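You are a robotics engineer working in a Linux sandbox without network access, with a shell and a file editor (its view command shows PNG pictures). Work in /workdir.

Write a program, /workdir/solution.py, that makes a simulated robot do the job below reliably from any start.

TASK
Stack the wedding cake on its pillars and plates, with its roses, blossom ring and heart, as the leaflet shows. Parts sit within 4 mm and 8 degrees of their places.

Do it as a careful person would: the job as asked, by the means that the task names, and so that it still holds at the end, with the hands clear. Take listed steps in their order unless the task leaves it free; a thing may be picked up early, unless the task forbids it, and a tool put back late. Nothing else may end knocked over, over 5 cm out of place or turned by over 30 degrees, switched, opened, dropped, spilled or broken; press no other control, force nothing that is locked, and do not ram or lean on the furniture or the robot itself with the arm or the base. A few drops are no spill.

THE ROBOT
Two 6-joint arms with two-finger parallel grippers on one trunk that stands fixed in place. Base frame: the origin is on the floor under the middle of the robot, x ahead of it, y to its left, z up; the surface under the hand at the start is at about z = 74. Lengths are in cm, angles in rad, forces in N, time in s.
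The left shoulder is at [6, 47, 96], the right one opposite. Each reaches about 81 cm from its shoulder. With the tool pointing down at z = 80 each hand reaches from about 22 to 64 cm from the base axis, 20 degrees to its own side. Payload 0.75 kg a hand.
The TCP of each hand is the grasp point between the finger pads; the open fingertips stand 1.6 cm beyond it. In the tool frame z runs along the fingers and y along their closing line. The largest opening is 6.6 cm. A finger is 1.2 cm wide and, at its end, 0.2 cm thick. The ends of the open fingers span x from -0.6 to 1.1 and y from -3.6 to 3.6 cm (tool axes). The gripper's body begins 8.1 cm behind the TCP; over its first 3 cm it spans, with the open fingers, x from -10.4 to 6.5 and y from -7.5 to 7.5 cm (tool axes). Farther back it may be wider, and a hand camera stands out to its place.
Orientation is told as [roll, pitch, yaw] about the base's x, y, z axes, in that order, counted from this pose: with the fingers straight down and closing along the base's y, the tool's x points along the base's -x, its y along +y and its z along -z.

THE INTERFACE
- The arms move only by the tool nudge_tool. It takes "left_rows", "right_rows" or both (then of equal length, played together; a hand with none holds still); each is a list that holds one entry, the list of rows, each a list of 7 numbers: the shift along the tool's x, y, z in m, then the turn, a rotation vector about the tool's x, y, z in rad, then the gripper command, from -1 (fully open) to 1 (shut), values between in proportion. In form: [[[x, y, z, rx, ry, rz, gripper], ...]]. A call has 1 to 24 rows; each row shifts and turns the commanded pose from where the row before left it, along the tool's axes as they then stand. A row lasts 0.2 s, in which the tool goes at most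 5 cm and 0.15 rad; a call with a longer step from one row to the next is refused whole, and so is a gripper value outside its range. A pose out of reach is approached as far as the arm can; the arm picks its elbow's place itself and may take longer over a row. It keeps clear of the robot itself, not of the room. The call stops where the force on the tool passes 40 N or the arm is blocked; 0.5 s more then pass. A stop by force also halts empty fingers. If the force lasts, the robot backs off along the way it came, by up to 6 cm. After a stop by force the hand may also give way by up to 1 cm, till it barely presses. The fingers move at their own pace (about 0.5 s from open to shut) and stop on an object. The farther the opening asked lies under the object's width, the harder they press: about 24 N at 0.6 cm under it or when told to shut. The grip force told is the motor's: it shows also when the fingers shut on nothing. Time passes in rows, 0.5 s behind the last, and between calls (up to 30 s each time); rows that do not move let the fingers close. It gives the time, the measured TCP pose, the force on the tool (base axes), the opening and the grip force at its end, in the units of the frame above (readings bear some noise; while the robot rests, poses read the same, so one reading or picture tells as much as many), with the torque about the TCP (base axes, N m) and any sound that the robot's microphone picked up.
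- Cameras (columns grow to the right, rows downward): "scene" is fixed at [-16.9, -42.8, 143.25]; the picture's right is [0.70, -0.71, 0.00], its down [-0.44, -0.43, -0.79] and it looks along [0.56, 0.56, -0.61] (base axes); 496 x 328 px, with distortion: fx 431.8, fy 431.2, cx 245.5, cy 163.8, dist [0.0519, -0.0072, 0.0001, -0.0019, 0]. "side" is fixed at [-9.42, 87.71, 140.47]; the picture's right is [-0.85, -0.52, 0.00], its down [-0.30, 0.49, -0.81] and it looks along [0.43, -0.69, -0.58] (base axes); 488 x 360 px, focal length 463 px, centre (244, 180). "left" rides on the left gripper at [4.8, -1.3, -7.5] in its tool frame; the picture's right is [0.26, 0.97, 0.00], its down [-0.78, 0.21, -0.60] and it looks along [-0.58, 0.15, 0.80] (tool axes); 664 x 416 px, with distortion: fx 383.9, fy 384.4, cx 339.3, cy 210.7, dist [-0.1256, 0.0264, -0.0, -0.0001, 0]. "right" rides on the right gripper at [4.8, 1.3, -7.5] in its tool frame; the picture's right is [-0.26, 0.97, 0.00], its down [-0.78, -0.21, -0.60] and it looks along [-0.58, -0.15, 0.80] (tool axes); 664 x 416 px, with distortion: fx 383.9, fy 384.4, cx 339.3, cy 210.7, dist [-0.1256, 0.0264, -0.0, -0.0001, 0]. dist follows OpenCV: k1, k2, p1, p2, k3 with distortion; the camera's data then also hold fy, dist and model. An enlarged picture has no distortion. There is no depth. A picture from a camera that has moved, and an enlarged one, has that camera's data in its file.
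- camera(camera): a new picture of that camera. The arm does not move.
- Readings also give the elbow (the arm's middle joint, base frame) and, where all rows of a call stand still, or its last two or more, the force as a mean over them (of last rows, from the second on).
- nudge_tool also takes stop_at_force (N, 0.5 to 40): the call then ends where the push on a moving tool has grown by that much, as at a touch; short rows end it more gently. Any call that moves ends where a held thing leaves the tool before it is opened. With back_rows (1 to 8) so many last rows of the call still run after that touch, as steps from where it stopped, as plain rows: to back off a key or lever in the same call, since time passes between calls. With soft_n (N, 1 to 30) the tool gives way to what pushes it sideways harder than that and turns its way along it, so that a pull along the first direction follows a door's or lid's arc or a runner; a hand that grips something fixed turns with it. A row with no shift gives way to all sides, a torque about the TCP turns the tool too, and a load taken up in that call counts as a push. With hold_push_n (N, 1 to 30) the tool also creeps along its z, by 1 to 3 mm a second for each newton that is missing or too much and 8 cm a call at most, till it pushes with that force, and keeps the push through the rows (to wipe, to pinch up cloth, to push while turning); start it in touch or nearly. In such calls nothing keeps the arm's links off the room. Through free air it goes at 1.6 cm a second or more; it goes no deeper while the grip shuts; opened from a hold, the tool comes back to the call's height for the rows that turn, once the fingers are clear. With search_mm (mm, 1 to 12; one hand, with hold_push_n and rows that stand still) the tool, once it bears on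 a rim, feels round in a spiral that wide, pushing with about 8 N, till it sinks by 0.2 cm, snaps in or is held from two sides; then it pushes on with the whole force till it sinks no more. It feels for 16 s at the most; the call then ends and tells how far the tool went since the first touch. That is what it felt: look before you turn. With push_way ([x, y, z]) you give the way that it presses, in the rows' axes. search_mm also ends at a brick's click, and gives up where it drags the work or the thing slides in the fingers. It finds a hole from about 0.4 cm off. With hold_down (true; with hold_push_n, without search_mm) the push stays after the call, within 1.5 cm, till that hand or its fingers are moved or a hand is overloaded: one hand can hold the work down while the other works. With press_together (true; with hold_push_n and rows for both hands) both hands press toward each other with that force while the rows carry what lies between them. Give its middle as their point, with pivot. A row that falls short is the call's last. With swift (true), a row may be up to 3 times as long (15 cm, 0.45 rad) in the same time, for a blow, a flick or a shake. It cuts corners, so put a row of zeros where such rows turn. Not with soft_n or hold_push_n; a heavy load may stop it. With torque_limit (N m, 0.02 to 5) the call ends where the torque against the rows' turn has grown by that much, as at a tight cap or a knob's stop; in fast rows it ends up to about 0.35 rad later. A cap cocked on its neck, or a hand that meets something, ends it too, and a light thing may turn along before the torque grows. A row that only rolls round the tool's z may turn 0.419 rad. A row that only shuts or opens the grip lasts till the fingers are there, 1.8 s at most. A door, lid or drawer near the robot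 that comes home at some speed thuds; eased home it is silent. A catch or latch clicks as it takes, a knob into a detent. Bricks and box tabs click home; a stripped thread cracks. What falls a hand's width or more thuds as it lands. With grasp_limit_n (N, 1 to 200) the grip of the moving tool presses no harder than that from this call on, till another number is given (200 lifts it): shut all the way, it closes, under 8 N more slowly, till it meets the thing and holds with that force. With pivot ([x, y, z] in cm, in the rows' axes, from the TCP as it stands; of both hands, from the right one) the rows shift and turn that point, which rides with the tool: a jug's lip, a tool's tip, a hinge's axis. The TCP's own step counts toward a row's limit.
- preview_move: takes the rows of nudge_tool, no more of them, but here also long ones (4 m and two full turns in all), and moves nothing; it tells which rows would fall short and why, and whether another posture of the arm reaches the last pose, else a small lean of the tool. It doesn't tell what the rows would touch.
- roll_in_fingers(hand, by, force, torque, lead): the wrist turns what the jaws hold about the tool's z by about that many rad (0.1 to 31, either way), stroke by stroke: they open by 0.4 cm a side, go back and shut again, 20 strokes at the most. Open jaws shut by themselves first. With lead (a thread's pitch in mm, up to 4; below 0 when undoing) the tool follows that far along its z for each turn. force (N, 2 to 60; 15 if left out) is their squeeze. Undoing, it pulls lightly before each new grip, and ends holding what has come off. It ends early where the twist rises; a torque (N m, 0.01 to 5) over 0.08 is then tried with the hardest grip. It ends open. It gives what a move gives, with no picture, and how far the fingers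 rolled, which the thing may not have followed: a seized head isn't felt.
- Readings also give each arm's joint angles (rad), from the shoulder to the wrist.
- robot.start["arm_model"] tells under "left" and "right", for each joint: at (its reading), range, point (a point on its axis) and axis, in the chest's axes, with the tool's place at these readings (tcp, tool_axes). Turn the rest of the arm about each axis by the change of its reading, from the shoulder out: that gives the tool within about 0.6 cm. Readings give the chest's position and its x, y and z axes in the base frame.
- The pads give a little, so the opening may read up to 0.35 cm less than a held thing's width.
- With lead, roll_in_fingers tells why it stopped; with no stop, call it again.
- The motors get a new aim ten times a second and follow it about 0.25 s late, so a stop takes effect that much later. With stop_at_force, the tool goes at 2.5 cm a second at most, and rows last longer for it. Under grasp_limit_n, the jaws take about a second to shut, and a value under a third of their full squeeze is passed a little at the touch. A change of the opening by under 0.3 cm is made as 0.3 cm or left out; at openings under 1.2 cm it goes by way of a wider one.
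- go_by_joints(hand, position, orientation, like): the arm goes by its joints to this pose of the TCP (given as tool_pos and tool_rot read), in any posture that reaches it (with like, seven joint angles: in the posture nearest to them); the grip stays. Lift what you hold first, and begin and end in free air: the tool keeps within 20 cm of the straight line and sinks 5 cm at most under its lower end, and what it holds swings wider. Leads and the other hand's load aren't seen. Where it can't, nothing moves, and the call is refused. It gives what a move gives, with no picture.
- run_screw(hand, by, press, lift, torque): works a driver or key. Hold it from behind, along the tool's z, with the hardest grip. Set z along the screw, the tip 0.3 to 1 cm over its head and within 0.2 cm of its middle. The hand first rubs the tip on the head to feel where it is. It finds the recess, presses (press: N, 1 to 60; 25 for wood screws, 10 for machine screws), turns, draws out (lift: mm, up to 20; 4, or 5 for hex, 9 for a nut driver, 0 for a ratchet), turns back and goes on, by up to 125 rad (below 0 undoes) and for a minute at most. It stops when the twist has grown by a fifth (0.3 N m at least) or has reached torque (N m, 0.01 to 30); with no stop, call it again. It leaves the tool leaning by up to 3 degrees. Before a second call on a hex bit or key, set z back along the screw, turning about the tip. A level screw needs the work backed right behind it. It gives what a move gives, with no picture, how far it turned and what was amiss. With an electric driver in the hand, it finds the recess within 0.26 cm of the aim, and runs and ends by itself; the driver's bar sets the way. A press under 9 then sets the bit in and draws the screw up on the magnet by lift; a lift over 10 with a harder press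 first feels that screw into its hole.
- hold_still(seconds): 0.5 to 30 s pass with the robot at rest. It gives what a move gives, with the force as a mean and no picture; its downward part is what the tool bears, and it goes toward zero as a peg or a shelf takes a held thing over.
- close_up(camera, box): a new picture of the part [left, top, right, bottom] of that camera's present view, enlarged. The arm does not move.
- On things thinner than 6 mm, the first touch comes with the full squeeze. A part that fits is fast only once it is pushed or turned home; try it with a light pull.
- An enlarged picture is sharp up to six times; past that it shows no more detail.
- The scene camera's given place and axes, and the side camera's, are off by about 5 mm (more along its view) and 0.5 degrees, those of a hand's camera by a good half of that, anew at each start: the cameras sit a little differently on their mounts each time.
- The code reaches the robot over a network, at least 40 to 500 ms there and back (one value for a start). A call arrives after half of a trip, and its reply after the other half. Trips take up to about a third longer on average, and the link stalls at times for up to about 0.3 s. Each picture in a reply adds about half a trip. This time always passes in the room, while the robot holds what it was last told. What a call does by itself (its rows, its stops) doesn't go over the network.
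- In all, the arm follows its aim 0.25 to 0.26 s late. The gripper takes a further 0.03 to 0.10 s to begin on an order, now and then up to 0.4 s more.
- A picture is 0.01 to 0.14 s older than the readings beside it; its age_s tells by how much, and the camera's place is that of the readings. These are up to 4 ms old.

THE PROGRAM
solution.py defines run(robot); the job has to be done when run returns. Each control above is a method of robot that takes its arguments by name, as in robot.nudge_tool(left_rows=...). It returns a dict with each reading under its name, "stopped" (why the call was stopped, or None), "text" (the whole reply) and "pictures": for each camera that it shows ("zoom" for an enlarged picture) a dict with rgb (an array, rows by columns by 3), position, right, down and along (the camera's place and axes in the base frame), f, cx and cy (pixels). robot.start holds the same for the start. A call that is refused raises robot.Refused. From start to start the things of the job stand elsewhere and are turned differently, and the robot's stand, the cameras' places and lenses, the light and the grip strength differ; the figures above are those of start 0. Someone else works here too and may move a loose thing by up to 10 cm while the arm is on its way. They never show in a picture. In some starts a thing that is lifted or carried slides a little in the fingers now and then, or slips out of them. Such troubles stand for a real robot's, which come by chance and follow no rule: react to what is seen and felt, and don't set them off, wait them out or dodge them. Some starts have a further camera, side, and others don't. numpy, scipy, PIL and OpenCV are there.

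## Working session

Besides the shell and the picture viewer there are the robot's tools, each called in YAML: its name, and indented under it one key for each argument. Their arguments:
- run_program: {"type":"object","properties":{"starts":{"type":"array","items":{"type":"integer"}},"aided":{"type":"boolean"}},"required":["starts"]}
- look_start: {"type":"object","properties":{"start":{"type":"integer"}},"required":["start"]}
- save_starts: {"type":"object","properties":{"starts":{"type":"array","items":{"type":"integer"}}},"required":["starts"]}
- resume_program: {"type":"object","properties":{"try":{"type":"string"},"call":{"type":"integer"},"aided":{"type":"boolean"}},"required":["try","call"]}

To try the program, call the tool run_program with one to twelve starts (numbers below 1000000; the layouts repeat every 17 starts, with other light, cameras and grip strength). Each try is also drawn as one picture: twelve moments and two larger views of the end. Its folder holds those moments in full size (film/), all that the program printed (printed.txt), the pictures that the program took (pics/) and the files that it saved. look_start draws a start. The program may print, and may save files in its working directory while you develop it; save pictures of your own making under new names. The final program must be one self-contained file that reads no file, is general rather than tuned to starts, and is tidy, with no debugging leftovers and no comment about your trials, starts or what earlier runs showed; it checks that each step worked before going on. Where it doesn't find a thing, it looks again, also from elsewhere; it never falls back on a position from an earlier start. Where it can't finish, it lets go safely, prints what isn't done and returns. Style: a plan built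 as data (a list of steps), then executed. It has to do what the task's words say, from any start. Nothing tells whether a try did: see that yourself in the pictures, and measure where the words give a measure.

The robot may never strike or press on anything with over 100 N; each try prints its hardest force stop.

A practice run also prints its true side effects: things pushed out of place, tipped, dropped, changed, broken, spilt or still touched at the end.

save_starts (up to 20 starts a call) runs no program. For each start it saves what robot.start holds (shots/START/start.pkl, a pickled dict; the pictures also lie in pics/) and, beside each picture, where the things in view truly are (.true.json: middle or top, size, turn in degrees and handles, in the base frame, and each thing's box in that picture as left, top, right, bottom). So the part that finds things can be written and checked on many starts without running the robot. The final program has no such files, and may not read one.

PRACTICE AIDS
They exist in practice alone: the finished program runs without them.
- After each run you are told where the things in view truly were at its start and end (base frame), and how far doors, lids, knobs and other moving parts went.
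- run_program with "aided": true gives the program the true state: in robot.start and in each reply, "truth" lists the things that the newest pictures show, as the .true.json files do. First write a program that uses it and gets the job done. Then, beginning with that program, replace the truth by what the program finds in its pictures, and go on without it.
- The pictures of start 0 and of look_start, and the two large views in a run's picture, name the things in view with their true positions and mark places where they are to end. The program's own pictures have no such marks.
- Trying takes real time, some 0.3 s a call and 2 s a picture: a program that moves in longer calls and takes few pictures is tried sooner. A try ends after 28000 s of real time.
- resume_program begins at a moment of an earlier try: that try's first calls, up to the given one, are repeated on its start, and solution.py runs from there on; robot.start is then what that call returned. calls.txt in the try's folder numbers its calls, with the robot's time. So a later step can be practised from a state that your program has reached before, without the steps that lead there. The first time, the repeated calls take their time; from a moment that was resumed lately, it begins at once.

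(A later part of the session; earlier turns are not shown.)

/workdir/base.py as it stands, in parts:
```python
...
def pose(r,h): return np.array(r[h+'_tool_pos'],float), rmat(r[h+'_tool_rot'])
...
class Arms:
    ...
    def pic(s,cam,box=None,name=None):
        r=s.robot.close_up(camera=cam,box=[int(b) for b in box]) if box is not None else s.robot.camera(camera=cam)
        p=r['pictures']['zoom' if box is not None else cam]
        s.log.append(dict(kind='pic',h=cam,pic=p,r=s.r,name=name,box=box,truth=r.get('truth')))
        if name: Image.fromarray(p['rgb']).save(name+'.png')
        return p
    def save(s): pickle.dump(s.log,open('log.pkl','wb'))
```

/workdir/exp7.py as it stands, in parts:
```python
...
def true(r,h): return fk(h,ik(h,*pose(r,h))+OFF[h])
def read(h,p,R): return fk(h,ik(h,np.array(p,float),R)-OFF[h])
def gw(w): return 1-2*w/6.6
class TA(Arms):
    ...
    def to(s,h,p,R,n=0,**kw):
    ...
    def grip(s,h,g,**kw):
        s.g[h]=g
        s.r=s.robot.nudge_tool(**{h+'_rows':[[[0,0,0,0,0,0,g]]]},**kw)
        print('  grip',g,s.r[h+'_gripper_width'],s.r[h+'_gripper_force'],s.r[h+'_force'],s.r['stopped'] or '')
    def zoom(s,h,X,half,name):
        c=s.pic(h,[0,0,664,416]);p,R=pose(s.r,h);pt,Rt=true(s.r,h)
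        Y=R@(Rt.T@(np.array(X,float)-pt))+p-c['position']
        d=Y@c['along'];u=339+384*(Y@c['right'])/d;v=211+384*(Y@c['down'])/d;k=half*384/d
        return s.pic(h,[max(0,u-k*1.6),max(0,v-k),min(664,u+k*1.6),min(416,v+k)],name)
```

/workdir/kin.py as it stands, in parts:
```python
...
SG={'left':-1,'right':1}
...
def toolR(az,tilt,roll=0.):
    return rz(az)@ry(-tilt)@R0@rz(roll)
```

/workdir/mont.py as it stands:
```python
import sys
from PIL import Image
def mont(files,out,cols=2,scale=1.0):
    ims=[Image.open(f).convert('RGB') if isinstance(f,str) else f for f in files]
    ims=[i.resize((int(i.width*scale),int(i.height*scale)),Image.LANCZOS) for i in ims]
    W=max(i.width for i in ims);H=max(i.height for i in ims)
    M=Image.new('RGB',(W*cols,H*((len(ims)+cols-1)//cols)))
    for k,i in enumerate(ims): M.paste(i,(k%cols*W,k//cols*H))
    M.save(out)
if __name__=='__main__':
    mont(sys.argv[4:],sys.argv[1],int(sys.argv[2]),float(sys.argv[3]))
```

run_program:
  starts: [7]

```text
start 7: the program ran to its end; ended at 216 s after 187 calls; force stops 0; side effects: none; picture: runs/007_start7/film.png
truly, at the start (base frame, cm): bottom cake tier middle [34.3, 5.0, 78.1], turned -90.0 degrees; pink sugar rose middle [36.1, 31.0, 76.4], turned 172.0 degrees; pink sugar rose middle [40.7, -9.2, 76.4], turned 6.0 degrees; pink sugar rose middle [30.6, 26.5, 76.4], turned -90.0 degrees; pink sugar rose middle [30.6, -16.5, 76.4], turned -90.0 degrees; red sugar rose middle [26.2, 20.0, 76.6], turned -106.0 degrees; long pillar middle [43.4, 21.4, 77.9], turned 127.0 degrees; long pillar middle [45.2, -9.5, 77.9], turned 163.0 degrees; long pillar middle [40.7, 29.5, 77.9], turned 179.0 degrees; long pillar middle [40.8, -16.5, 77.9],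 turned -90.0 degrees; large separator plate middle [28.2, -27.1, 76.5], turned -90.0 degrees; middle cake tier middle [41.6, 45.3, 78.0], turned -62.0 degrees; red sugar rose middle [25.0, -11.3, 76.6], turned -90.0 degrees; short pillar middle [35.8, 21.3, 77.1], turned -90.0 degrees; short pillar middle [35.8, -11.3, 77.1], turned -90.0 degrees; short pillar middle [34.4, 25.2, 77.1], turned -106.0 degrees
truly, at the end (base frame, cm): bottom cake tier middle [34.3, 5.0, 78.1], turned -90.0 degrees; pink sugar rose middle [36.1, 31.0, 76.4], turned 172.0 degrees; pink sugar rose middle [44.6, -4.8, 75.6], turned -91.0 degrees; pink sugar rose middle [30.6, 26.5, 76.4], turned -90.0 degrees; pink sugar rose middle [31.8, -16.0, 75.7], turned -41.0 degrees; red sugar rose middle [26.3, 20.0, 76.6], turned -106.0 degrees; long pillar middle [43.4, 21.4, 77.9], turned 127.0 degrees; long pillar middle [44.5, -9.7, 77.9], turned 164.0 degrees; long pillar middle [40.7, 29.5, 77.9], turned 179.0 degrees; long pillar middle [43.5, -14.5, 75.7], turned -53.0 degrees; large separator plate middle [28.3, -27.5, 76.5], turned -89.0 degrees; middle cake tier middle [41.6, 45.6, 77.9], turned -63.0 degrees; red sugar rose middle [24.4, -12.0, 76.6], turned -89.0 degrees; short pillar middle [35.8, 21.3, 77.1], turned -90.0 degrees; short pillar middle [35.2, -11.7, 77.1], turned -89.0 degrees; short pillar middle [34.4, 25.2, 77.1], turned -106.0 degrees
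5 0.1 [-1.8, -5.4, 4.6] 
r [ 30.6 -16.5  89.8] err [-0.05 -0.42 -1.17] [-0.7, -0.2, -9.7] 4.55 0.0 
r [ 33 -22 100] err [-0.26 -0.19  0.15] [-10.6, -3.7, -3.5] 4.55 0.1 
l [26.2 20.  90.2] err [-0.1   0.23  0.32] [-5.4, 10.0, -2.5] 5.51 0.0 
l [26.2 20.  82.2] err [-0.01  0.02 -0.18] [2.0, -2.5, 5.5] 5.51 0.1 
l [26.2 20.  78.2] err [-0.04  0.08 -0.17] [3.9, -4.1, 4.7] 5.51 0.0 
  grip 1 3.17 13.8 [1.2, -3.1, 5.8] 
l [26.2 20.  86.2] err [-0.2   0.31 -0.63] [-1.0, 0.5, -9.2] 3.0 13.1 
l [33 15 98] err [-0.33  0.11  0.38] [-9.8, 9.5, -4.2] 3.0 13.4 
l [ 33   4 100] err [ 0.02 -0.11  0.02] [-10.4, 15.6, -7.2] 3.0 13.6 
r [33.  -9.  99.5] err [0.09 0.15 0.15] [-1.7, -2.2, 3.4] 4.55 0.0 
l [ 33   4 102] err [ 0.04  0.13 -0.5 ] [-0.4, -1.5, -8.0] 3.0 13.1 
r [33 -9 97] err [ 0.11 -0.04 -0.03] [0.7, 3.2, 6.2] 4.55 0.0 
r [ 33 -22 100] err [ 0.    0.07 -0.75] [0.5, 1.7, -8.4] 4.55 0.2 
l [33 15 98] err [-0.14  0.09 -0.25] [-5.0, 7.4, -6.2] 3.0 13.5 
l [26.2 20.  86.2] err [ 0.13 -0.26  0.28] [3.4, -4.5, 3.0] 3.0 13.1 
l [26.2 20.  79.7] err [ 0.   -0.06 -0.02] [1.0, -3.5, 6.7] 3.0 13.7 
l [26.2 20.  78.3] err [ 0.05 -0.01 -0.07] [-5.6, 7.2, 5.0] 3.0 13.2 
  grip -0.6666666666666667 5.51 0.1 [-6.2, 8.1, 4.6] 
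l [26.2 20.  90.2] err [-0.13  0.23 -0.75] [0.5, 1.3, -8.8] 5.51 0.0 
r [ 33 -22 100] err [ 0.15  0.02 -0.44] [4.8, 1.6, -4.2] 4.55 0.0 
l [41.6 45.6 93.3] err [-0.44 -0.31 -0.1 ] [-12.2, -0.2, -3.8] 4.03 0.0 
l [41.6 45.6 85.3] err [ 0.05 -0.07 -0.11] [3.1, -0.3, 5.8] 4.03 0.1 
l [41.6 45.6 81.3] err [-0.01 -0.09 -0.14] [-1.6, -1.8, 3.4] 4.03 0.6 
  grip 1 1.55 20.9 [-1.7, -1.1, 3.9] 
l [41.6 45.6 89.3] err [-0.6  -0.13 -1.21] [-1.4, 0.0, -10.1] 1.55 20.8 
l [33 15 98] err [-0.06  0.28  0.16] [-9.1, 10.3, -5.9] 1.55 20.2 
l [ 33   4 100] err [ 0.11 -0.11  0.08] [-12.3, 19.3, -8.5] 1.55 20.8 
r [33.  -9.  99.5] err [-0.07  0.11 -0.06] [-5.5, -6.4, 1.9] 4.55 0.0 
l [ 33   4 102] err [-0.09  0.06 -0.43] [0.0, -0.9, -10.9] 1.55 20.0 
r [33 -9 97] err [ 0.15 -0.01 -0.02] [1.0, 2.6, 5.1] 4.55 0.1 
r [ 33 -22 100] err [-0.23 -0.02 -0.6 ] [0.2, 1.6, -8.7] 4.55 0.0 
l [33 15 98] err [ 0.02 -0.39 -0.73] [10.5, -13.9, -2.2] 1.55 20.6 
l [41.6 45.6 89.3] err [-0.44 -0.41  0.18] [-8.3, -0.9, 0.1] 1.55 20.6 
l [41.6 45.6 82.8] err [-0.08 -0.04 -0.15] [-0.6, -1.7, 3.8] 1.55 20.5 
l [41.6 45.6 81.4] err [-0.08  0.02 -0.19] [4.8, -1.1, 2.5] 1.55 20.9 
  grip -0.21212121212121215 3.96 0.1 [2.3, -0.3, 3.2] 
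l [41.6 45.6 93.3] err [-0.51 -0.11 -0.99] [0.4, 0.9, -8.4] 3.96 0.0
```

```bash
cd /workdir; R=runs/007_start7; head -62 $R/printed.txt | cut -c1-110 | grep -v '^l'; python3 mont.py view/a.png 4 0.7 $(for n in lplate pillar pink red mid; do for v in at own side under; do echo $R/${n}_$v.png; done; done)
```

```text
r [ 27 -22 100] err [ 0.28  0.03 -0.23] [10.7, 10.4, 2.7] 6.6 0.0 
r [ 28.2 -27.1  90.3] err [ 0.23 -0.08 -0.03] [10.1, 9.6, -2.0] 3.99 0.0 
r [ 28.2 -27.1  82.3] err [ 0.08  0.05 -0.07] [2.4, 0.6, 7.2] 3.99 0.0 
r [ 28.2 -27.1  78.3] err [-0.07 -0.03 -0.13] [2.4, 1.2, 0.3] 3.99 0.0 
  grip 1 1.35 14.5 [-2.0, -3.4, 0.6] 
r [ 28.2 -27.1  86.3] err [-0.27 -0.39 -0.79] [-0.2, 0.0, -9.9] 1.35 14.1 
r [ 33 -15  98] err [-0.17 -0.15  0.12] [-10.3, -8.5, -5.0] 1.35 14.3 
r [ 33  -4 100] err [-0.07  0.03 -0.02] [-9.7, -15.8, -4.8] 1.35 13.9 
r [ 33  -4 102] err [-0.13 -0.21 -0.47] [1.0, 2.6, -9.1] 1.35 13.8 
r [ 33 -15  98] err [ 0.04 -0.18  0.21] [-9.4, -11.1, -4.5] 1.35 14.3 
r [ 28.2 -27.1  86.3] err [0.24 0.15 0.06] [5.8, 7.0, -1.2] 1.35 14.6 
r [ 28.2 -27.1  79.8] err [ 0.01 -0.04 -0.22] [2.9, 2.1, 2.3] 1.35 14.0 
r [ 28.2 -27.1  78.4] err [ 0.08  0.1  -0.05] [-5.8, -7.5, 4.3] 1.35 13.7 
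  grip -0.21212121212121215 4.06 0.0 [-5.7, -8.9, 2.0] 
r [ 28.2 -27.1  90.3] err [ 0.07 -0.36 -0.51] [1.3, -0.4, -9.4] 4.06 0.0 
r [ 40.8 -16.5  92.3] err [-0.22 -0.21  0.43] [-10.5, -7.5, -2.2] 3.46 0.1 
r [ 40.8 -16.5  84.3] err [-0.07 -0.04 -0.22] [2.8, 2.3, 5.7] 3.46 0.0 
r [ 40.8 -16.5  80.3] err [ 0.08  0.03 -0.05] [-0.6, -1.4, 2.3] 3.46 0.1 
  grip 1 1.78 12.5 [-1.3, -1.0, 3.2] 
r [ 40.8 -16.5  88.3] err [-0.23 -0.38 -1.44] [-0.3, 0.7, -8.8] 1.68 15.1 
r [ 33 -15  98] err [ 0.12 -0.29 -1.19] [0.1, -0.5, -7.6] 1.68 15.6 
r [ 33  -4 100] err [-0.01 -0.01  0.08] [-9.8, -13.3, -3.8] 1.68 15.9 
r [ 33  -4 102] err [-0.03 -0.15 -0.42] [1.1, 2.0, -8.4] 1.68 14.9 
r [ 33 -15  98] err [ 0.02 -0.2  -0.81] [-1.9, -1.9, -6.0] 1.68 15.5 
r [ 40.8 -16.5  88.3] err [-0.02 -0.17  0.37] [-11.1, -8.9, 0.9] 1.68 15.2 
r [ 40.8 -16.5  81.8] err [-0.07 -0.05 -0.31] [4.6, 2.2, 3.4] 1.68 15.3 
r [ 40.8 -16.5  80.4] err [0.64 0.47 0.61] [6.2, 5.2, 15.8] 1.72 15.9 
  grip -0.06060606060606055 3.5 0.0 [-1.2, -0.9, 5.3] 
r [ 40.8 -16.5  92.3] err [-0.01 -0.37 -1.52] [0.4, -0.6, -7.6] 3.5 0.1 
r [ 30.6 -16.5  89.8] err [ 0.27 -0.04 -0.66] [7.8, 12.2, -4.7] 4.49 0.1 
r [ 30.6 -16.5  81.8] err [ 0.24 -0.13 -0.02] [0.9, 1.9, 6.4] 4.49 0.0 
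r [ 30.6 -16.5  77.8] err [-0.06 -0.01 -0.07] [2.9, 2.5, 3.7] 4.49 0.1 
  grip 1 2.57 13.1 [-1.4, -4.4, 5.5] 
r [ 30.6 -16.5  85.8] err [ 0.03 -0.37 -1.12] [-1.2, 0.4, -9.4] 2.57 13.4 
r [ 33 -15  98] err [-0.13 -0.17  0.07] [-9.9, -9.0, -3.6] 2.57 13.0 
r [ 33  -4 100] err [0.11 0.12 0.  ] [-8.3, -14.0, -6.2] 2.57 13.7 
r [ 33  -4 102] err [-0.06 -0.18 -0.49] [-0.3, 1.7, -7.7] 2.57 13.8 
r [ 33 -15  98] err [ 0.13  0.08 -0.97] [7.7, 7.5, -4.1] 2.57 13.0 
r [ 30.6 -16.5  85.8] err [ 0.25 -0.2   0.48] [-3.1, -5.6, 2.9] 2.57 13.6 
r [ 30.6 -16.5  79.3] err [ 0.04  0.06 -0.11] [2.6, 2.4, 5.5] 2.57 13.6 
r [ 30.6 -16.5  77.9] err [ 0.07  0.04 -0.1 ] [0.0, -5.6, 5.2] 2.54 13.2 
  grip -0.36363636363636376 4.55 0.1 [-1.8, -5.4, 4.6] 
r [ 30.6 -16.5  89.8] err [-0.05 -0.42 -1.17] [-0.7, -0.2, -9.7] 4.55 0.0 
r [ 33 -22 100] err [-0.26 -0.19  0.15] [-10.6, -3.7, -3.5] 4.55 0.1 
  grip 1 3.17 13.8 [1.2, -3.1, 5.8] 
```

View /workdir/view/a.png

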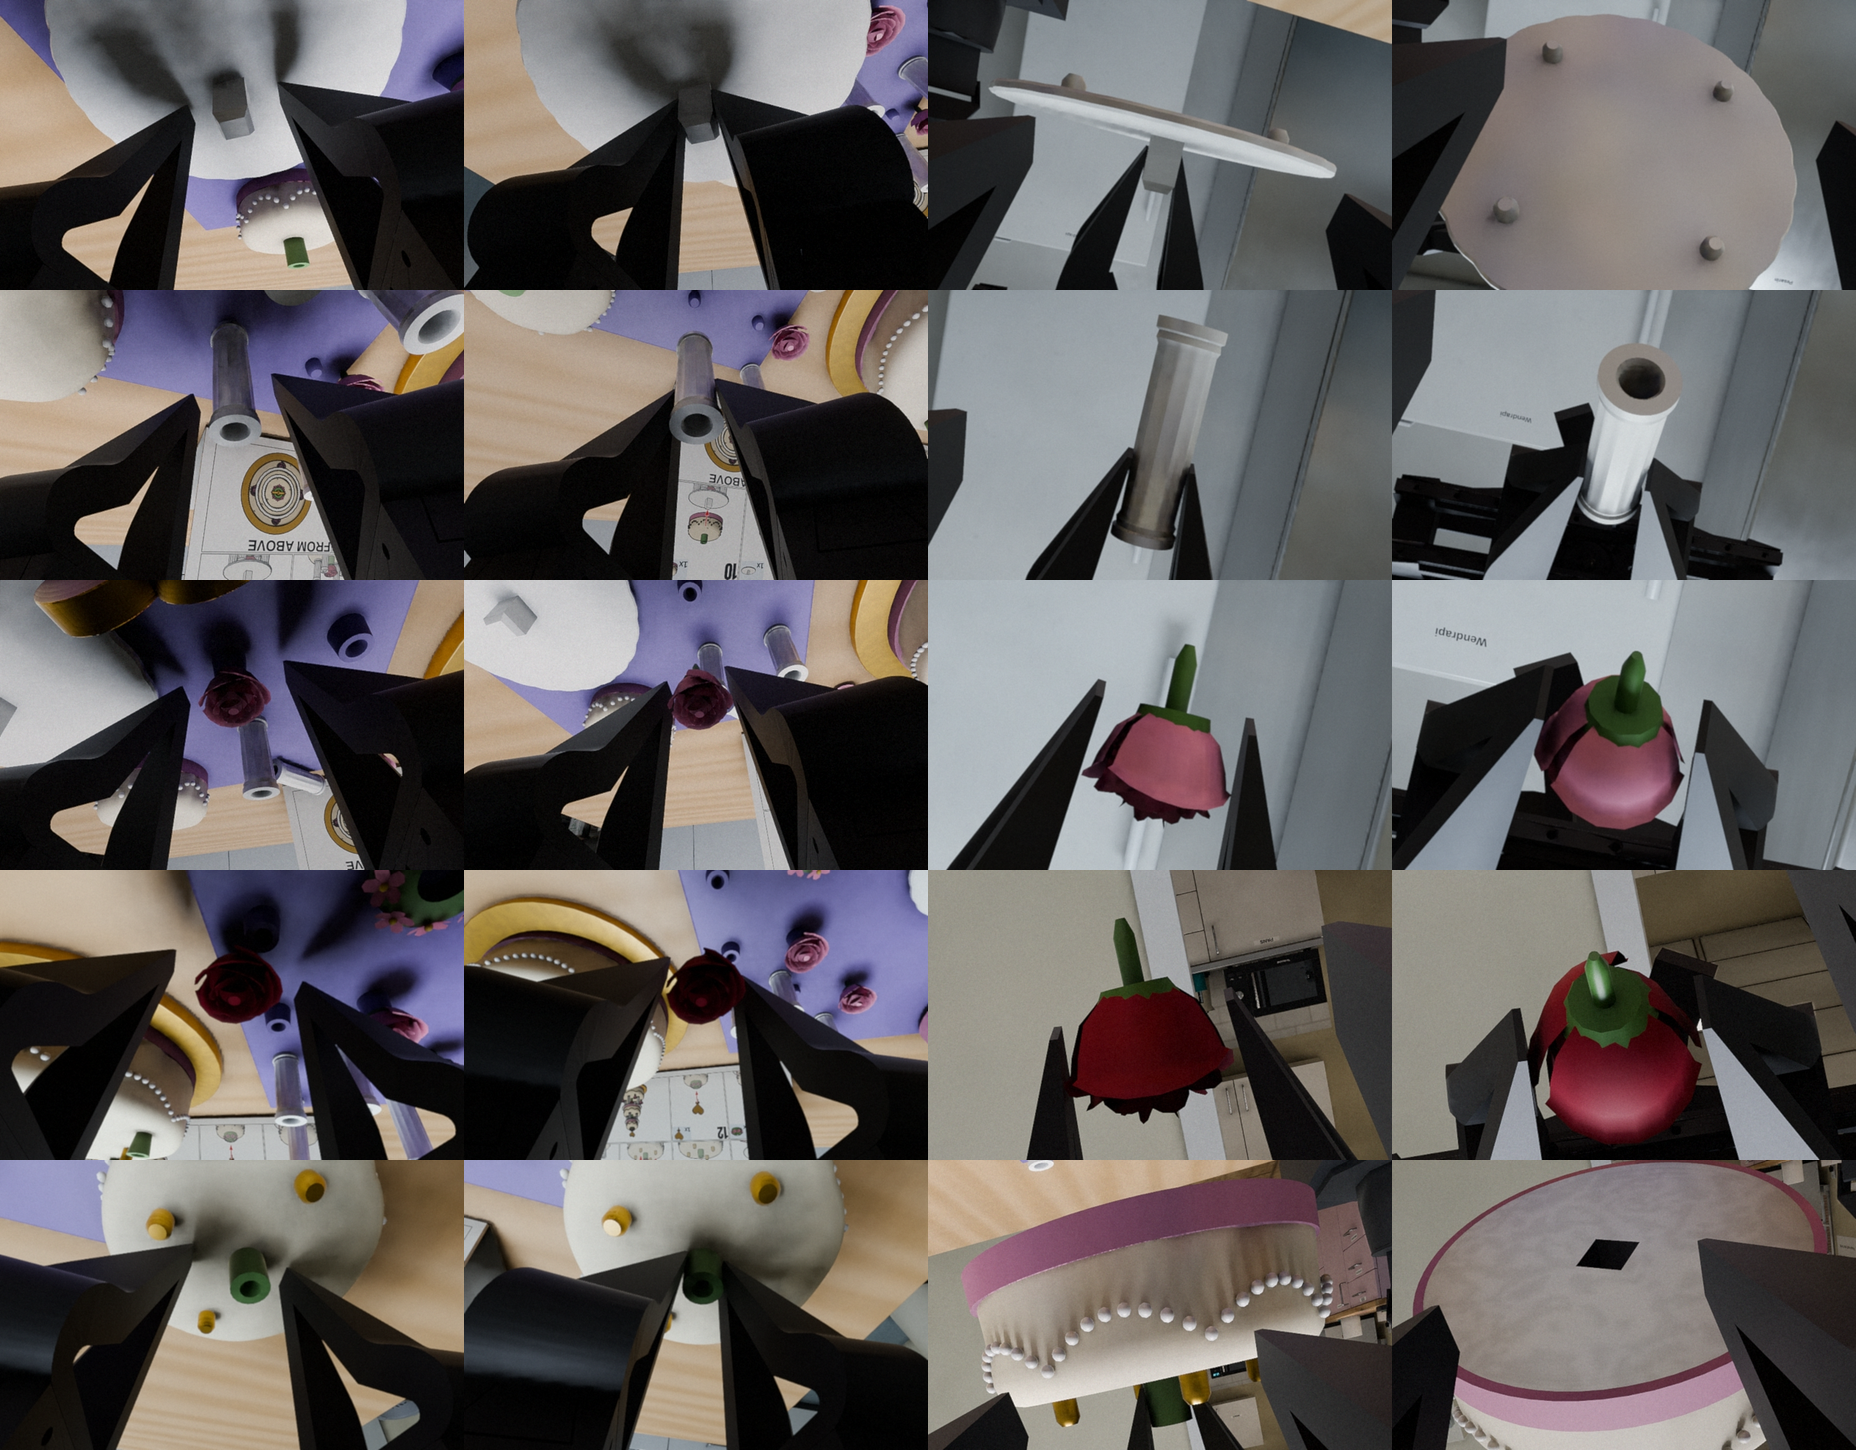

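```bash
cd /workdir; R=runs/007_start7; python3 mont.py view/a.png 2 1.3 $R/rtray.png $R/ltray.png
```

```text
(no output)
```

View /workdir/view/a.png

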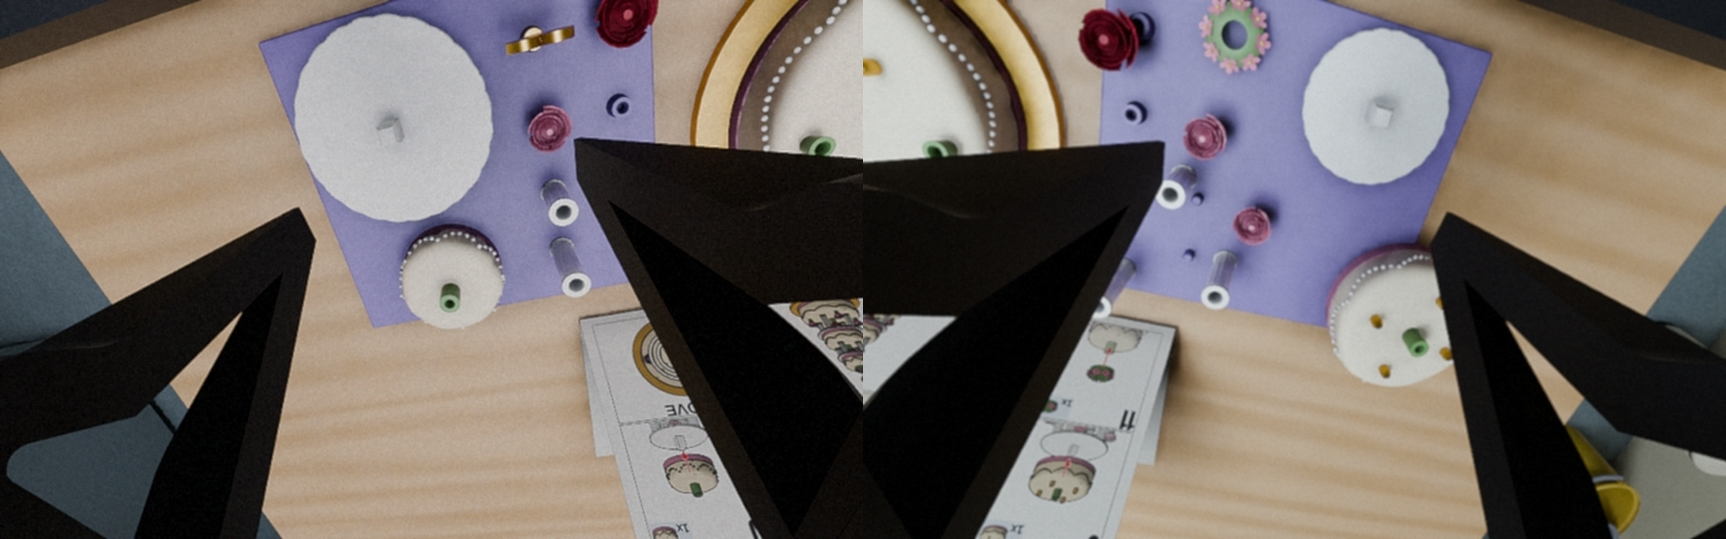

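```bash
cd /workdir; cat > t4.py <<'E'
import pickle,glob
from kin import *
from base import *
exec(open('exp7.py').read())
np.set_printoptions(precision=2,suppress=True,linewidth=200,floatmode='fixed')
L=pickle.load(open('runs/007_start7/log.pkl','rb'))
P={l['name']:l for l in L if l['kind']=='pic'}
def bp(l,u,v,z):
    h=l['h'];c=l['pic'];p,R=pose(l['r'],h);pt,Rt=true(l['r'],h)
    o=pt+Rt@R.T@(c['position']-p);d=Rt@R.T@(c['along']+c['right']*(u-c['cx'])/c['f']+c['down']*(v-c['cy'])/c['f'])
    return o+d*(z-o[2])/d[2]
for n,u,v,z in [('rtray',450,303,80.6),('rtray',540,40,80),('rtray',393,133,78.2),('ltray',1381-863,118,78.2),('ltray',1235-863,37,76),('ltray',1416-863,346,81.2),('rtray',259,43,74.8),('rtray',374,327,74.8),('ltray',1492-863,53,74.8),('rtray',580,318,74),('ltray',1177-863,328,74),('rtray',0,68,74),('rtray',180,0,74)]:
    print(n,bp(P[n],u/1.3,v/1.3,z))
for h in ('left','right'):
    M=[]
    for l in L:
        if l['kind']=='pic' and l['h']==h:
            p,R=pose(l['r'],h);c=l['pic'];M.append(np.r_[R.T@(c['position']-p),R.T@c['along']*100,R.T@c['right']*100])
    print(np.mean(M,0),np.std(M,0))
E
python3 t4.py
```

```text
rtray [ 40.02 -25.71  80.60]
rtray [ 24.78 -16.81  80.00]
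rtray [ 27.83 -26.64  78.20]
ltray [26.17 37.72 78.20]
ltray [24.07 27.42 76.00]
ltray [41.12 45.33 81.20]
rtray [ 20.45 -34.45  74.80]
rtray [ 44.55 -34.34  74.80]
ltray [20.50 44.55 74.80]
rtray [ 48.15 -15.79  74.00]
ltray [49.11 26.42 74.00]
rtray [ 17.01 -54.37  74.00]
rtray [ 16.67 -38.91  74.00]
[  4.86  -1.28  -7.43 -57.66  15.23  80.27  25.64  96.66   0.08] [0.03 0.03 0.02 0.07 0.07 0.05 0.06 0.02 0.08]
[  4.88   1.24  -7.34 -57.61 -15.37  80.28 -25.68  96.65   0.07] [0.09 0.03 0.07 0.06 0.07 0.04 0.08 0.02 0.04]
```

```bash
cd /workdir; cat kin.py base.py exp7.py > solution.py; cat >> solution.py <<'E'
def run(robot):
  A=TA(robot)
  try:
    Y=np.pi/2
    A.to('left',[33,22,100],toolR(-Y,0.6))
    A.to('right',[33,-14,98],toolR(0,0.0),n=1)
    A.to('left',[33,14,100],toolR(-Y,1.0),n=1)
    for i in range(3):
        A.r=robot.hold_still(seconds=0.5);c=A.pic('left',[0,0,664,416]);p,R=pose(A.r,'left');print(p,(R.T@(c['position']-p)).round(2))
        c=A.pic('right',[0,0,664,416]);p,R=pose(A.r,'right');print(p,(R.T@(c['position']-p)).round(2))
    for k,az in enumerate((0,Y)):
        for w in (6.6,2.0):
            A.to('right',[33,-14,96],toolR(az,0.0),g=gw(w),n=1)
            A.zoom('left',[33,-14,102],10,f'grip{k}_{w}')
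            A.zoom('left',[33,-14,97],3.5,f'tip{k}_{w}')
    for w in (6.6,5,4,3,2,1,0):
        A.to('right',[33,-20,98],toolR(0,0.0),g=gw(w));A.grip('right',gw(w));A.pic('right',[0,0,664,416],f'own{w}')
    def show(h,name,x,y,z,az,tilt,w,half,drop,stilt,lim=12):
        o='left' if h=='right' else 'right';s=SG[h]
        R=toolR(az,tilt)
        A.to(o,[33,s*22,100],toolR(-s*Y,0.6))
        A.to(h,[x,y,z+12],R,g=gw(w));A.to(h,[x,y,z+4],R,n=1)
        A.pic(h,[0,0,664,416],name+'_pre')
        A.to(h,[x,y,z],R,n=3)
        A.pic(h,[0,0,664,416],name+'_at')
        A.grip(h,1,grasp_limit_n=lim)
        A.to(h,[x,y,z+8],R);A.pic(h,[0,0,664,416],name+'_own')
        A.to(h,[33,-s*15,98],toolR(s*Y,tilt))
        A.to(h,[33,-s*4,100],toolR(s*Y,tilt),n=1)
        A.to(o,[33,s*9,99.5],toolR(-s*Y,1.15),n=1)
        A.zoom(o,[33,-s*4,100-drop],half,name+'_side')
        A.to(h,[33,-s*4,102],toolR(s*Y,stilt),n=1)
        A.to(o,[33,s*9,97],toolR(-s*Y,1.25),n=1)
        A.zoom(o,[33,-s*4,102-drop],half,name+'_under')
        A.to(o,[33,s*22,100],toolR(-s*Y,0.6))
        A.to(h,[33,-s*15,98],toolR(s*Y,tilt))
        A.to(h,[x,y,z+8],R);A.to(h,[x,y,z+1.5],R,n=2);A.to(h,[x,y,z+0.1],R,n=2)
        A.grip(h,gw(w));A.to(h,[x,y,z+12],R)
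    show('right','top',40.25,-25.95,81.0,0.3,0.1,4,4,3,0.8)
    show('right','heart',25.0,-16.5,79.9,Y,0.1,3,3,2,0.6)
    show('left','splate',26.3,37.8,78.3,0,0.1,4,4.5,2,1.0)
    show('left','ring',24.2,27.4,76.6,0,0.0,6,2.5,1,1.0)
  finally:
    A.save()
E
```

```text
(no output)
```

run_program:
  starts: [7]

```text
start 7: the program ran to its end; ended at 216 s after 206 calls; force stops 0; side effects: none; picture: runs/008_start7/film.png
truly, at the start (base frame, cm): bottom cake tier middle [34.3, 5.0, 78.1], turned -90.0 degrees; pink sugar rose middle [36.1, 31.0, 76.4], turned 172.0 degrees; pink sugar rose middle [40.7, -9.2, 76.4], turned 6.0 degrees; pink sugar rose middle [30.6, 26.5, 76.4], turned -90.0 degrees; pink sugar rose middle [30.6, -16.5, 76.4], turned -90.0 degrees; red sugar rose middle [26.2, 20.0, 76.6], turned -106.0 degrees; long pillar middle [43.4, 21.4, 77.9], turned 127.0 degrees; long pillar middle [45.2, -9.5, 77.9], turned 163.0 degrees; long pillar middle [40.7, 29.5, 77.9], turned 179.0 degrees; long pillar middle [40.8, -16.5, 77.9], turned -90.0 degrees; large separator plate middle [28.2, -27.1, 76.5], turned -90.0 degrees; middle cake tier middle [41.6, 45.3, 78.0], turned -62.0 degrees; red sugar rose middle [25.0, -11.3, 76.6], turned -90.0 degrees; short pillar middle [35.8, 21.3, 77.1], turned -90.0 degrees; short pillar middle [35.8, -11.3, 77.1], turned -90.0 degrees; short pillar middle [34.4, 25.2, 77.1], turned -106.0 degrees
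truly, at the end (base frame, cm): bottom cake tier middle [34.3, 5.0, 78.1], turned -90.0 degrees; pink sugar rose middle [36.1, 31.0, 76.4], turned 172.0 degrees; pink sugar rose middle [41.6, -10.5, 75.8], turned 43.0 degrees; pink sugar rose middle [30.6, 26.5, 76.4], turned -90.0 degrees; pink sugar rose middle [30.4, -16.9, 76.4], turned -88.0 degrees; red sugar rose middle [26.2, 20.0, 76.6], turned -106.0 degrees; long pillar middle [43.4, 21.4, 77.9], turned 127.0 degrees; long pillar middle [44.9, -9.7, 77.9], turned 164.0 degrees; long pillar middle [40.7, 29.5, 77.9], turned 179.0 degrees; long pillar middle [40.6, -16.7, 77.9], turned -89.0 degrees; large separator plate middle [28.1, -27.5, 76.5], turned -89.0 degrees; middle cake tier middle [41.6, 45.3, 78.0], turned -62.0 degrees; red sugar rose middle [24.7, -11.8, 76.6], turned -89.0 degrees; short pillar middle [35.8, 21.3, 77.1], turned -90.0 degrees; short pillar middle [36.6, -14.2, 75.7], turned -67.0 degrees; short pillar middle [34.4, 25.2, 77.1], turned -106.0 degrees
09090909083 3.04 0.1 [-1.7, -5.1, 3.6] 
r [ 25.  -16.5  91.9] err [ 0.12 -0.49 -0.55] [-0.8, 0.8, -9.2] 3.04 0.0 
r [ 33 -22 100] err [-0.05 -0.41 -0.17] [0.7, 2.4, -7.2] 3.04 0.0 
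l [26.3 37.8 90.3] err [ 0.05 -0.38 -0.05] [4.1, -3.3, 1.2] 3.99 0.1 
l [26.3 37.8 82.3] err [ 0.01 -0.14 -0.13] [-0.3, -0.8, 5.2] 3.99 0.0 
l [26.3 37.8 78.3] err [-0.21  0.07 -0.17] [5.7, -4.6, -11.7] 3.99 0.0 
  grip 1 1.35 10.3 [2.1, -1.6, -3.6] 
l [26.3 37.8 86.3] err [-0.36  0.03 -0.6 ] [1.4, 1.4, -10.5] 1.35 9.9 
l [33 15 98] err [ 0.05  0.34 -0.18] [-9.6, 11.1, -5.1] 1.35 10.0 
l [ 33   4 100] err [ 0.05 -0.17  0.  ] [-10.1, 18.0, -6.8] 1.35 9.7 
r [33.  -9.  99.5] err [0.05 0.12 0.15] [3.0, -0.8, 5.5] 3.04 0.1 
l [ 33   4 102] err [-0.06  0.07 -0.57] [-1.0, -0.7, -8.0] 1.35 9.5 
r [33 -9 97] err [ 0.08 -0.04  0.02] [1.6, 2.7, 6.4] 3.04 0.1 
r [ 33 -22 100] err [-0.16 -0.04 -0.35] [0.8, 1.9, -8.1] 3.04 0.1 
l [33 15 98] err [-0.23  0.08 -0.2 ] [-8.6, 11.0, -4.6] 1.35 10.2 
l [26.3 37.8 86.3] err [-0.12 -0.37 -0.31] [9.9, -5.2, -1.5] 1.35 9.5 
l [26.3 37.8 79.8] err [-0.03  0.02 -0.15] [2.5, -1.2, 1.4] 1.35 9.5 
l [26.3 37.8 78.4] err [ 0.01 -0.07 -0.1 ] [4.1, -3.7, 1.4] 1.35 9.9 
  grip -0.21212121212121215 4.03 0.0 [3.5, -2.2, 3.9] 
l [26.3 37.8 90.3] err [-0.54  0.13 -0.95] [0.6, -0.9, -9.0] 4.03 0.1 
r [ 33 -22 100] err [ 0.   -0.15  0.01] [3.9, 3.4, -3.6] 3.04 0.1 
l [24.2 27.4 88.6] err [-0.09  0.15 -0.11] [-7.5, 7.2, -2.0] 6.04 0.1 
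l [24.2 27.4 80.6] err [-0.03 -0.04 -0.14] [1.7, -2.6, 6.8] 6.04 0.1 
l [24.2 27.4 76.6] err [-0.07 -0.01 -0.14] [2.3, -4.4, 4.0] 6.04 0.1 
  grip 1 3.76 9.7 [-0.6, -0.7, 4.2] 
l [24.2 27.4 84.6] err [-0.35  0.18 -0.96] [-1.7, 1.2, -9.4] 3.73 9.7 
l [33 15 98] err [-0.08  0.17 -0.13] [-8.3, 11.0, -3.6] 3.73 9.8 
l [ 33   4 100] err [-0.04 -0.24 -0.02] [-13.1, 19.1, -8.0] 3.73 9.9 
r [33.  -9.  99.5] err [0.07 0.15 0.18] [2.5, 0.4, 5.3] 3.04 0.1 
l [ 33   4 102] err [-0.02  0.21 -0.45] [-1.2, -0.6, -8.7] 3.73 9.5 
r [33 -9 97] err [ 0.23 -0.12  0.09] [1.4, 0.7, 6.1] 3.04 0.0 
r [ 33 -22 100] err [ 0.1  -0.19 -0.38] [2.5, 0.4, -8.0] 3.04 0.1 
l [33 15 98] err [-0.19  0.08 -0.12] [-9.4, 11.6, -4.3] 3.73 9.7 
l [24.2 27.4 84.6] err [-0.18 -0.16 -0.43] [7.1, -9.6, -3.7] 3.73 10.0 
l [24.2 27.4 78.1] err [-0.03 -0.01 -0.09] [1.6, -3.4, 6.5] 3.73 9.7 
l [24.2 27.4 76.7] err [ 0.02 -0.03 -0.03] [-6.1, 4.6, 5.2] 3.73 9.6 
  grip -0.8181818181818183 6.01 0.0 [-1.7, 0.6, 4.4] 
l [24.2 27.4 88.6] err [-0.25  0.22 -0.82] [-1.0, 1.2, -9.6] 6.01 0.1
```

```bash
cd /workdir; R=runs/008_start7; head -12 $R/printed.txt | cut -c1-110 ; grep grip $R/printed.txt | cut -c1-60; python3 mont.py view/a.png 4 0.7 $(for n in top heart splate ring; do for v in at own side under; do echo $R/${n}_$v.png; done; done)
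```

```text
l [ 33  22 100] err [ 0.24 -0.13 -0.28] [11.8, -7.4, 0.0] 6.6 0.0 
r [ 33 -14  98] err [-0.09  0.11 -0.08] [-9.0, -12.2, -3.2] 6.6 0.0 
l [ 33  14 100] err [ 0.07 -0.   -0.01] [2.7, 1.1, 6.0] 6.6 0.1 
[ 33.33  14.03 100.08] [ 4.88 -1.28 -7.43]
[ 32.69 -13.56  98.12] [ 4.72  1.3  -7.31]
[ 33.32  14.05 100.02] [ 4.86 -1.29 -7.43]
[ 32.7  -13.53  98.12] [ 4.72  1.29 -7.3 ]
[33.31 14.06 99.98] [ 4.85 -1.27 -7.42]
[ 32.71 -13.48  98.14] [ 4.71  1.27 -7.29]
r [ 33 -14  96] err [-0.03  0.01  0.02] [0.0, 2.5, 5.4] 6.6 0.1 
r [ 33 -14  96] err [-0.01  0.01  0.22] [-9.6, -12.0, -3.3] 2.01 0.1 
r [ 33 -14  96] err [0.01 0.05 0.22] [2.2, 4.3, 5.1] 6.57 0.1 
  grip -1.0 6.6 0.0 [10.8, 11.1, 1.7] 
  grip -0.5151515151515151 5.02 0.1 [6.0, 6.8, -0.7] 
  grip -0.21212121212121215 3.99 0.0 [5.2, 7.3, -0.5] 
  grip 0.09090909090909083 3.0 0.0 [6.4, 6.8, -1.1] 
  grip 0.3939393939393939 2.01 0.0 [6.3, 6.6, -1.8] 
  grip 0.696969696969697 0.99 0.0 [6.1, 6.0, -0.7] 
  grip 1.0 0.0 25.9 [7.6, 7.7, 1.4] 
  grip 1 1.42 9.8 [6.1, 3.4, 6.2] 
  grip -0.21212121212121215 3.99 0.0 [3.1, 1.4, 5.1] 
  grip 1 0.53 13.5 [0.6, 0.1, 0.4] 
  grip 0.09090909090909083 3.04 0.1 [-1.7, -5.1, 3.6] 
  grip 1 1.35 10.3 [2.1, -1.6, -3.6] 
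  grip -0.21212121212121215 4.03 0.0 [3.5, -2.2, 3.9] 
  grip 1 3.76 9.7 [-0.6, -0.7, 4.2] 
  grip -0.8181818181818183 6.01 0.0 [-1.7, 0.6, 4.4] 
```

View /workdir/view/a.png

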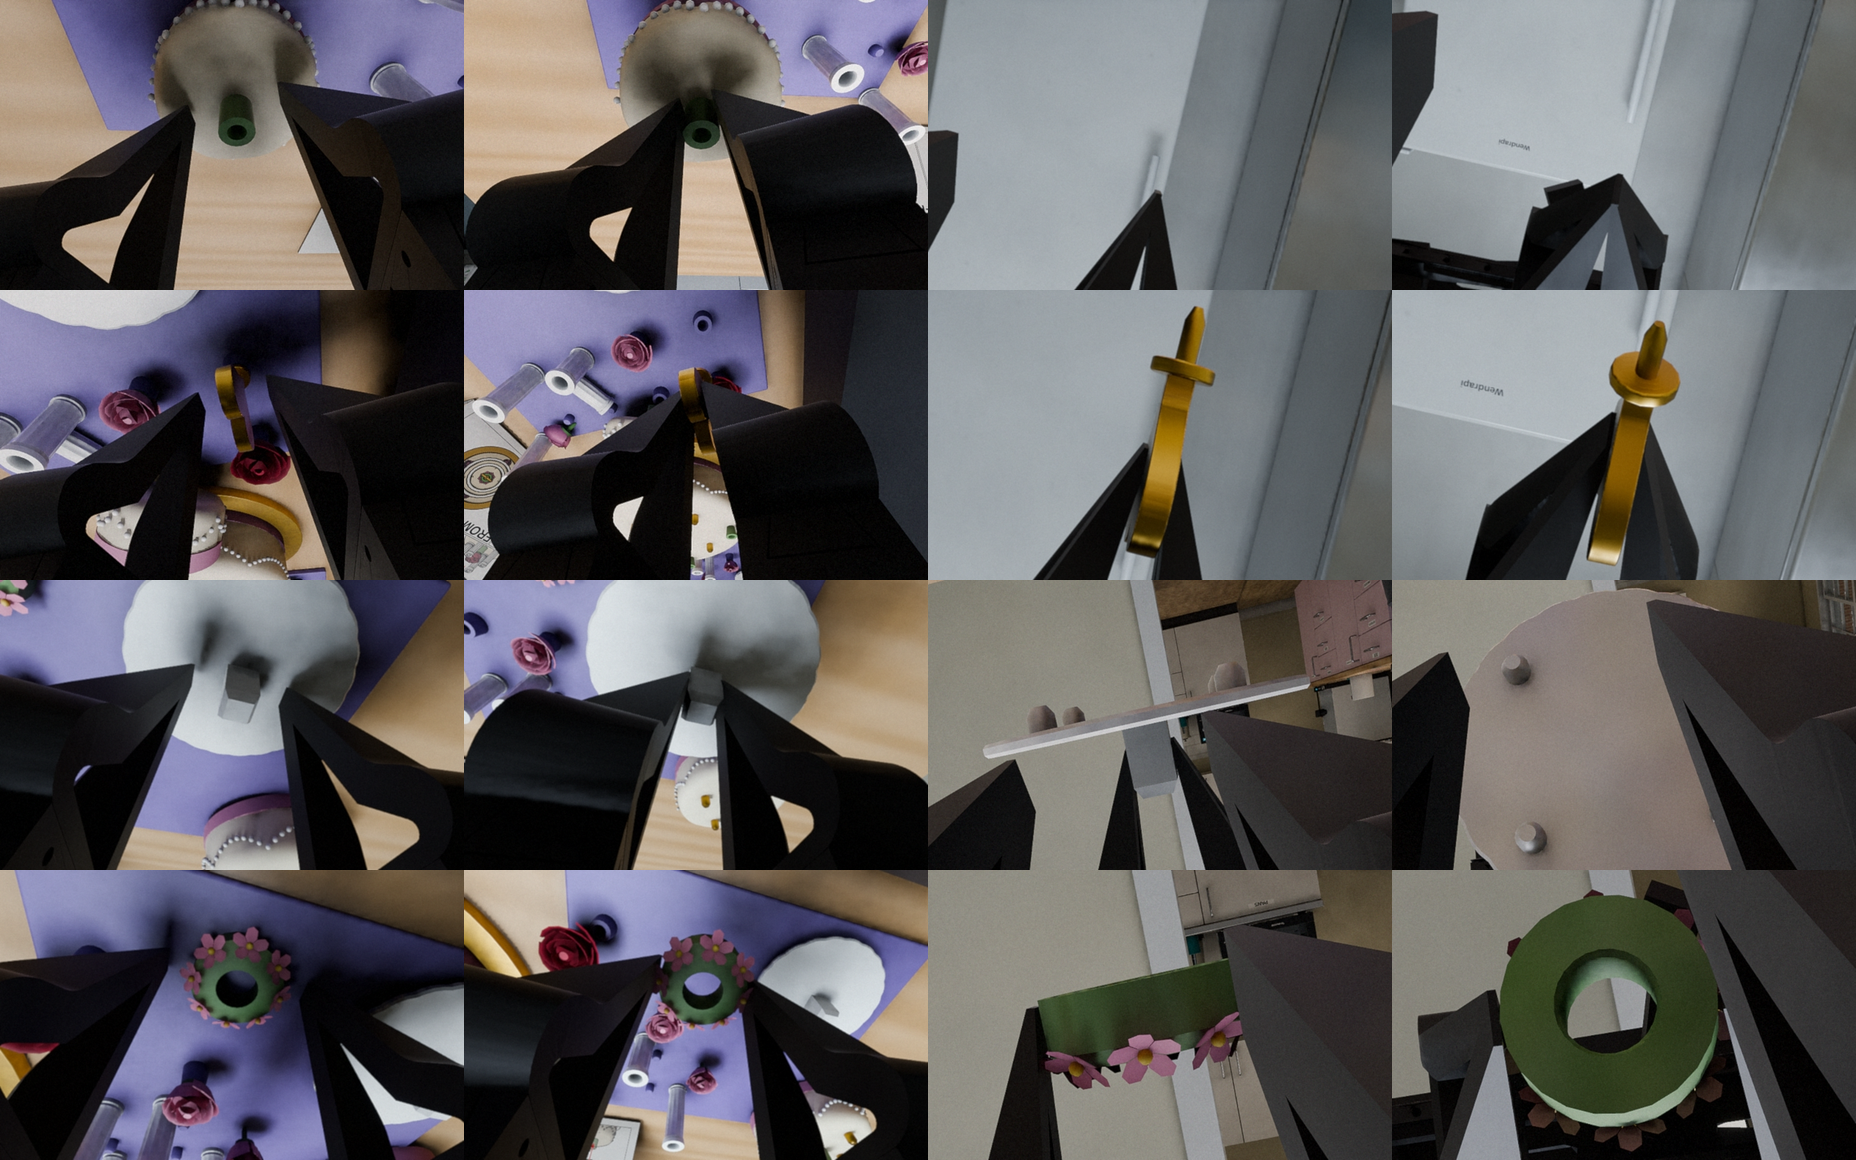

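```bash
cd /workdir; R=runs/008_start7; grep -n '^r\|grip' $R/printed.txt | sed -n 22,36p | cut -c1-130; cat > t4.py <<'E'
import pickle,glob
from kin import *
from base import *
np.set_printoptions(precision=3,suppress=True,linewidth=200,floatmode='fixed')
for run in ('005','008'):
  L=pickle.load(open(f'runs/{run}_start7/log.pkl','rb'))
  for h in ('left','right'):
    A=[];b=[]
    for l in L:
        if l['kind']=='pic' and l['h']==h:
            p,R=pose(l['r'],h);c=l['pic'];A.append(np.hstack([R,np.eye(3)]));b.append(c['position']-p)
    A=np.vstack(A);b=np.concatenate(b)
    for k in (3,6):
        x=np.linalg.lstsq(A[:,:k],b,rcond=None)[0];print(h,x,(A[:,:k]@x-b).std().round(3))
E
python3 t4.py;  python3 mont.py view/a.png 3 0.9 $R/grip0_6.6.png $R/grip0_2.0.png $R/grip1_2.0.png $R/tip0_2.0.png $R/tip1_2.0.png $R/own6.6.png
```

```text
31:r [ 40.2 -26.   81. ] err [-0.04 -0.06 -0.23] [3.4, 2.0, 0.6] 3.99 0.1 
32:  grip 1 1.42 9.8 [6.1, 3.4, 6.2] 
33:r [ 40.2 -26.   89. ] err [-0.23 -0.26 -1.15] [5.0, 2.6, -6.5] 1.42 9.3 
34:r [ 33 -15  98] err [-0.02 -0.48 -0.6 ] [-3.5, -3.5, -7.8] 1.42 9.6 
35:r [ 33  -4 100] err [0.13 0.08 0.14] [8.5, 10.6, 5.6] 0.0 0.0 stopped in row 1 (right hand): the held thing left the tool; the 
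37:r [ 33  -4 102] err [ 0.03 -0.19 -0.4 ] [1.5, 1.7, -8.2] 0.0 0.0 
40:r [ 33 -15  98] err [ 0.02 -0.36  0.42] [-5.4, -7.9, -4.4] 0.0 0.0 
41:r [ 40.2 -26.   89. ] err [0.37 0.17 1.32] [1.5, 2.0, 5.8] 0.0 0.1 
42:r [ 40.2 -26.   82.5] err [-0.04 -0.01 -0.19] [4.0, 0.6, 5.2] 0.0 0.1 
43:r [ 40.2 -26.   81.1] err [ 0.24  0.05 -0.  ] [1.9, 0.9, 5.5] 0.0 0.1 
44:  grip -0.21212121212121215 3.99 0.0 [3.1, 1.4, 5.1] 
45:r [ 40.2 -26.   93. ] err [-0.12 -0.37 -0.6 ] [-0.5, 0.8, -8.1] 3.99 0.0 
47:r [ 25.  -16.5  91.9] err [ 0.33 -0.34  0.02] [5.7, 7.8, -1.4] 3.0 0.0 
48:r [ 25.  -16.5  83.9] err [ 0.22 -0.04 -0.05] [2.0, 1.0, 6.3] 3.0 0.0 
49:r [ 25.  -16.5  79.9] err [-0.08 -0.09 -0.23] [3.1, 2.6, -0.9] 3.0 0.0 
left [ 4.861 -1.294 -7.405] 0.061
left [ 4.852 -1.269 -7.523  0.004 -0.045 -0.122] 0.055
right [ 4.849  1.224 -7.296] 0.052
right [ 4.845  1.294 -7.502  0.108  0.032 -0.199] 0.035
left [ 4.883 -1.279 -7.422] 0.02
left [ 4.842 -1.267 -7.467 -0.012 -0.014 -0.062] 0.018
right [ 4.853  1.243 -7.330] 0.08
right [ 4.826  1.280 -7.479  0.068 -0.002 -0.192] 0.025
```

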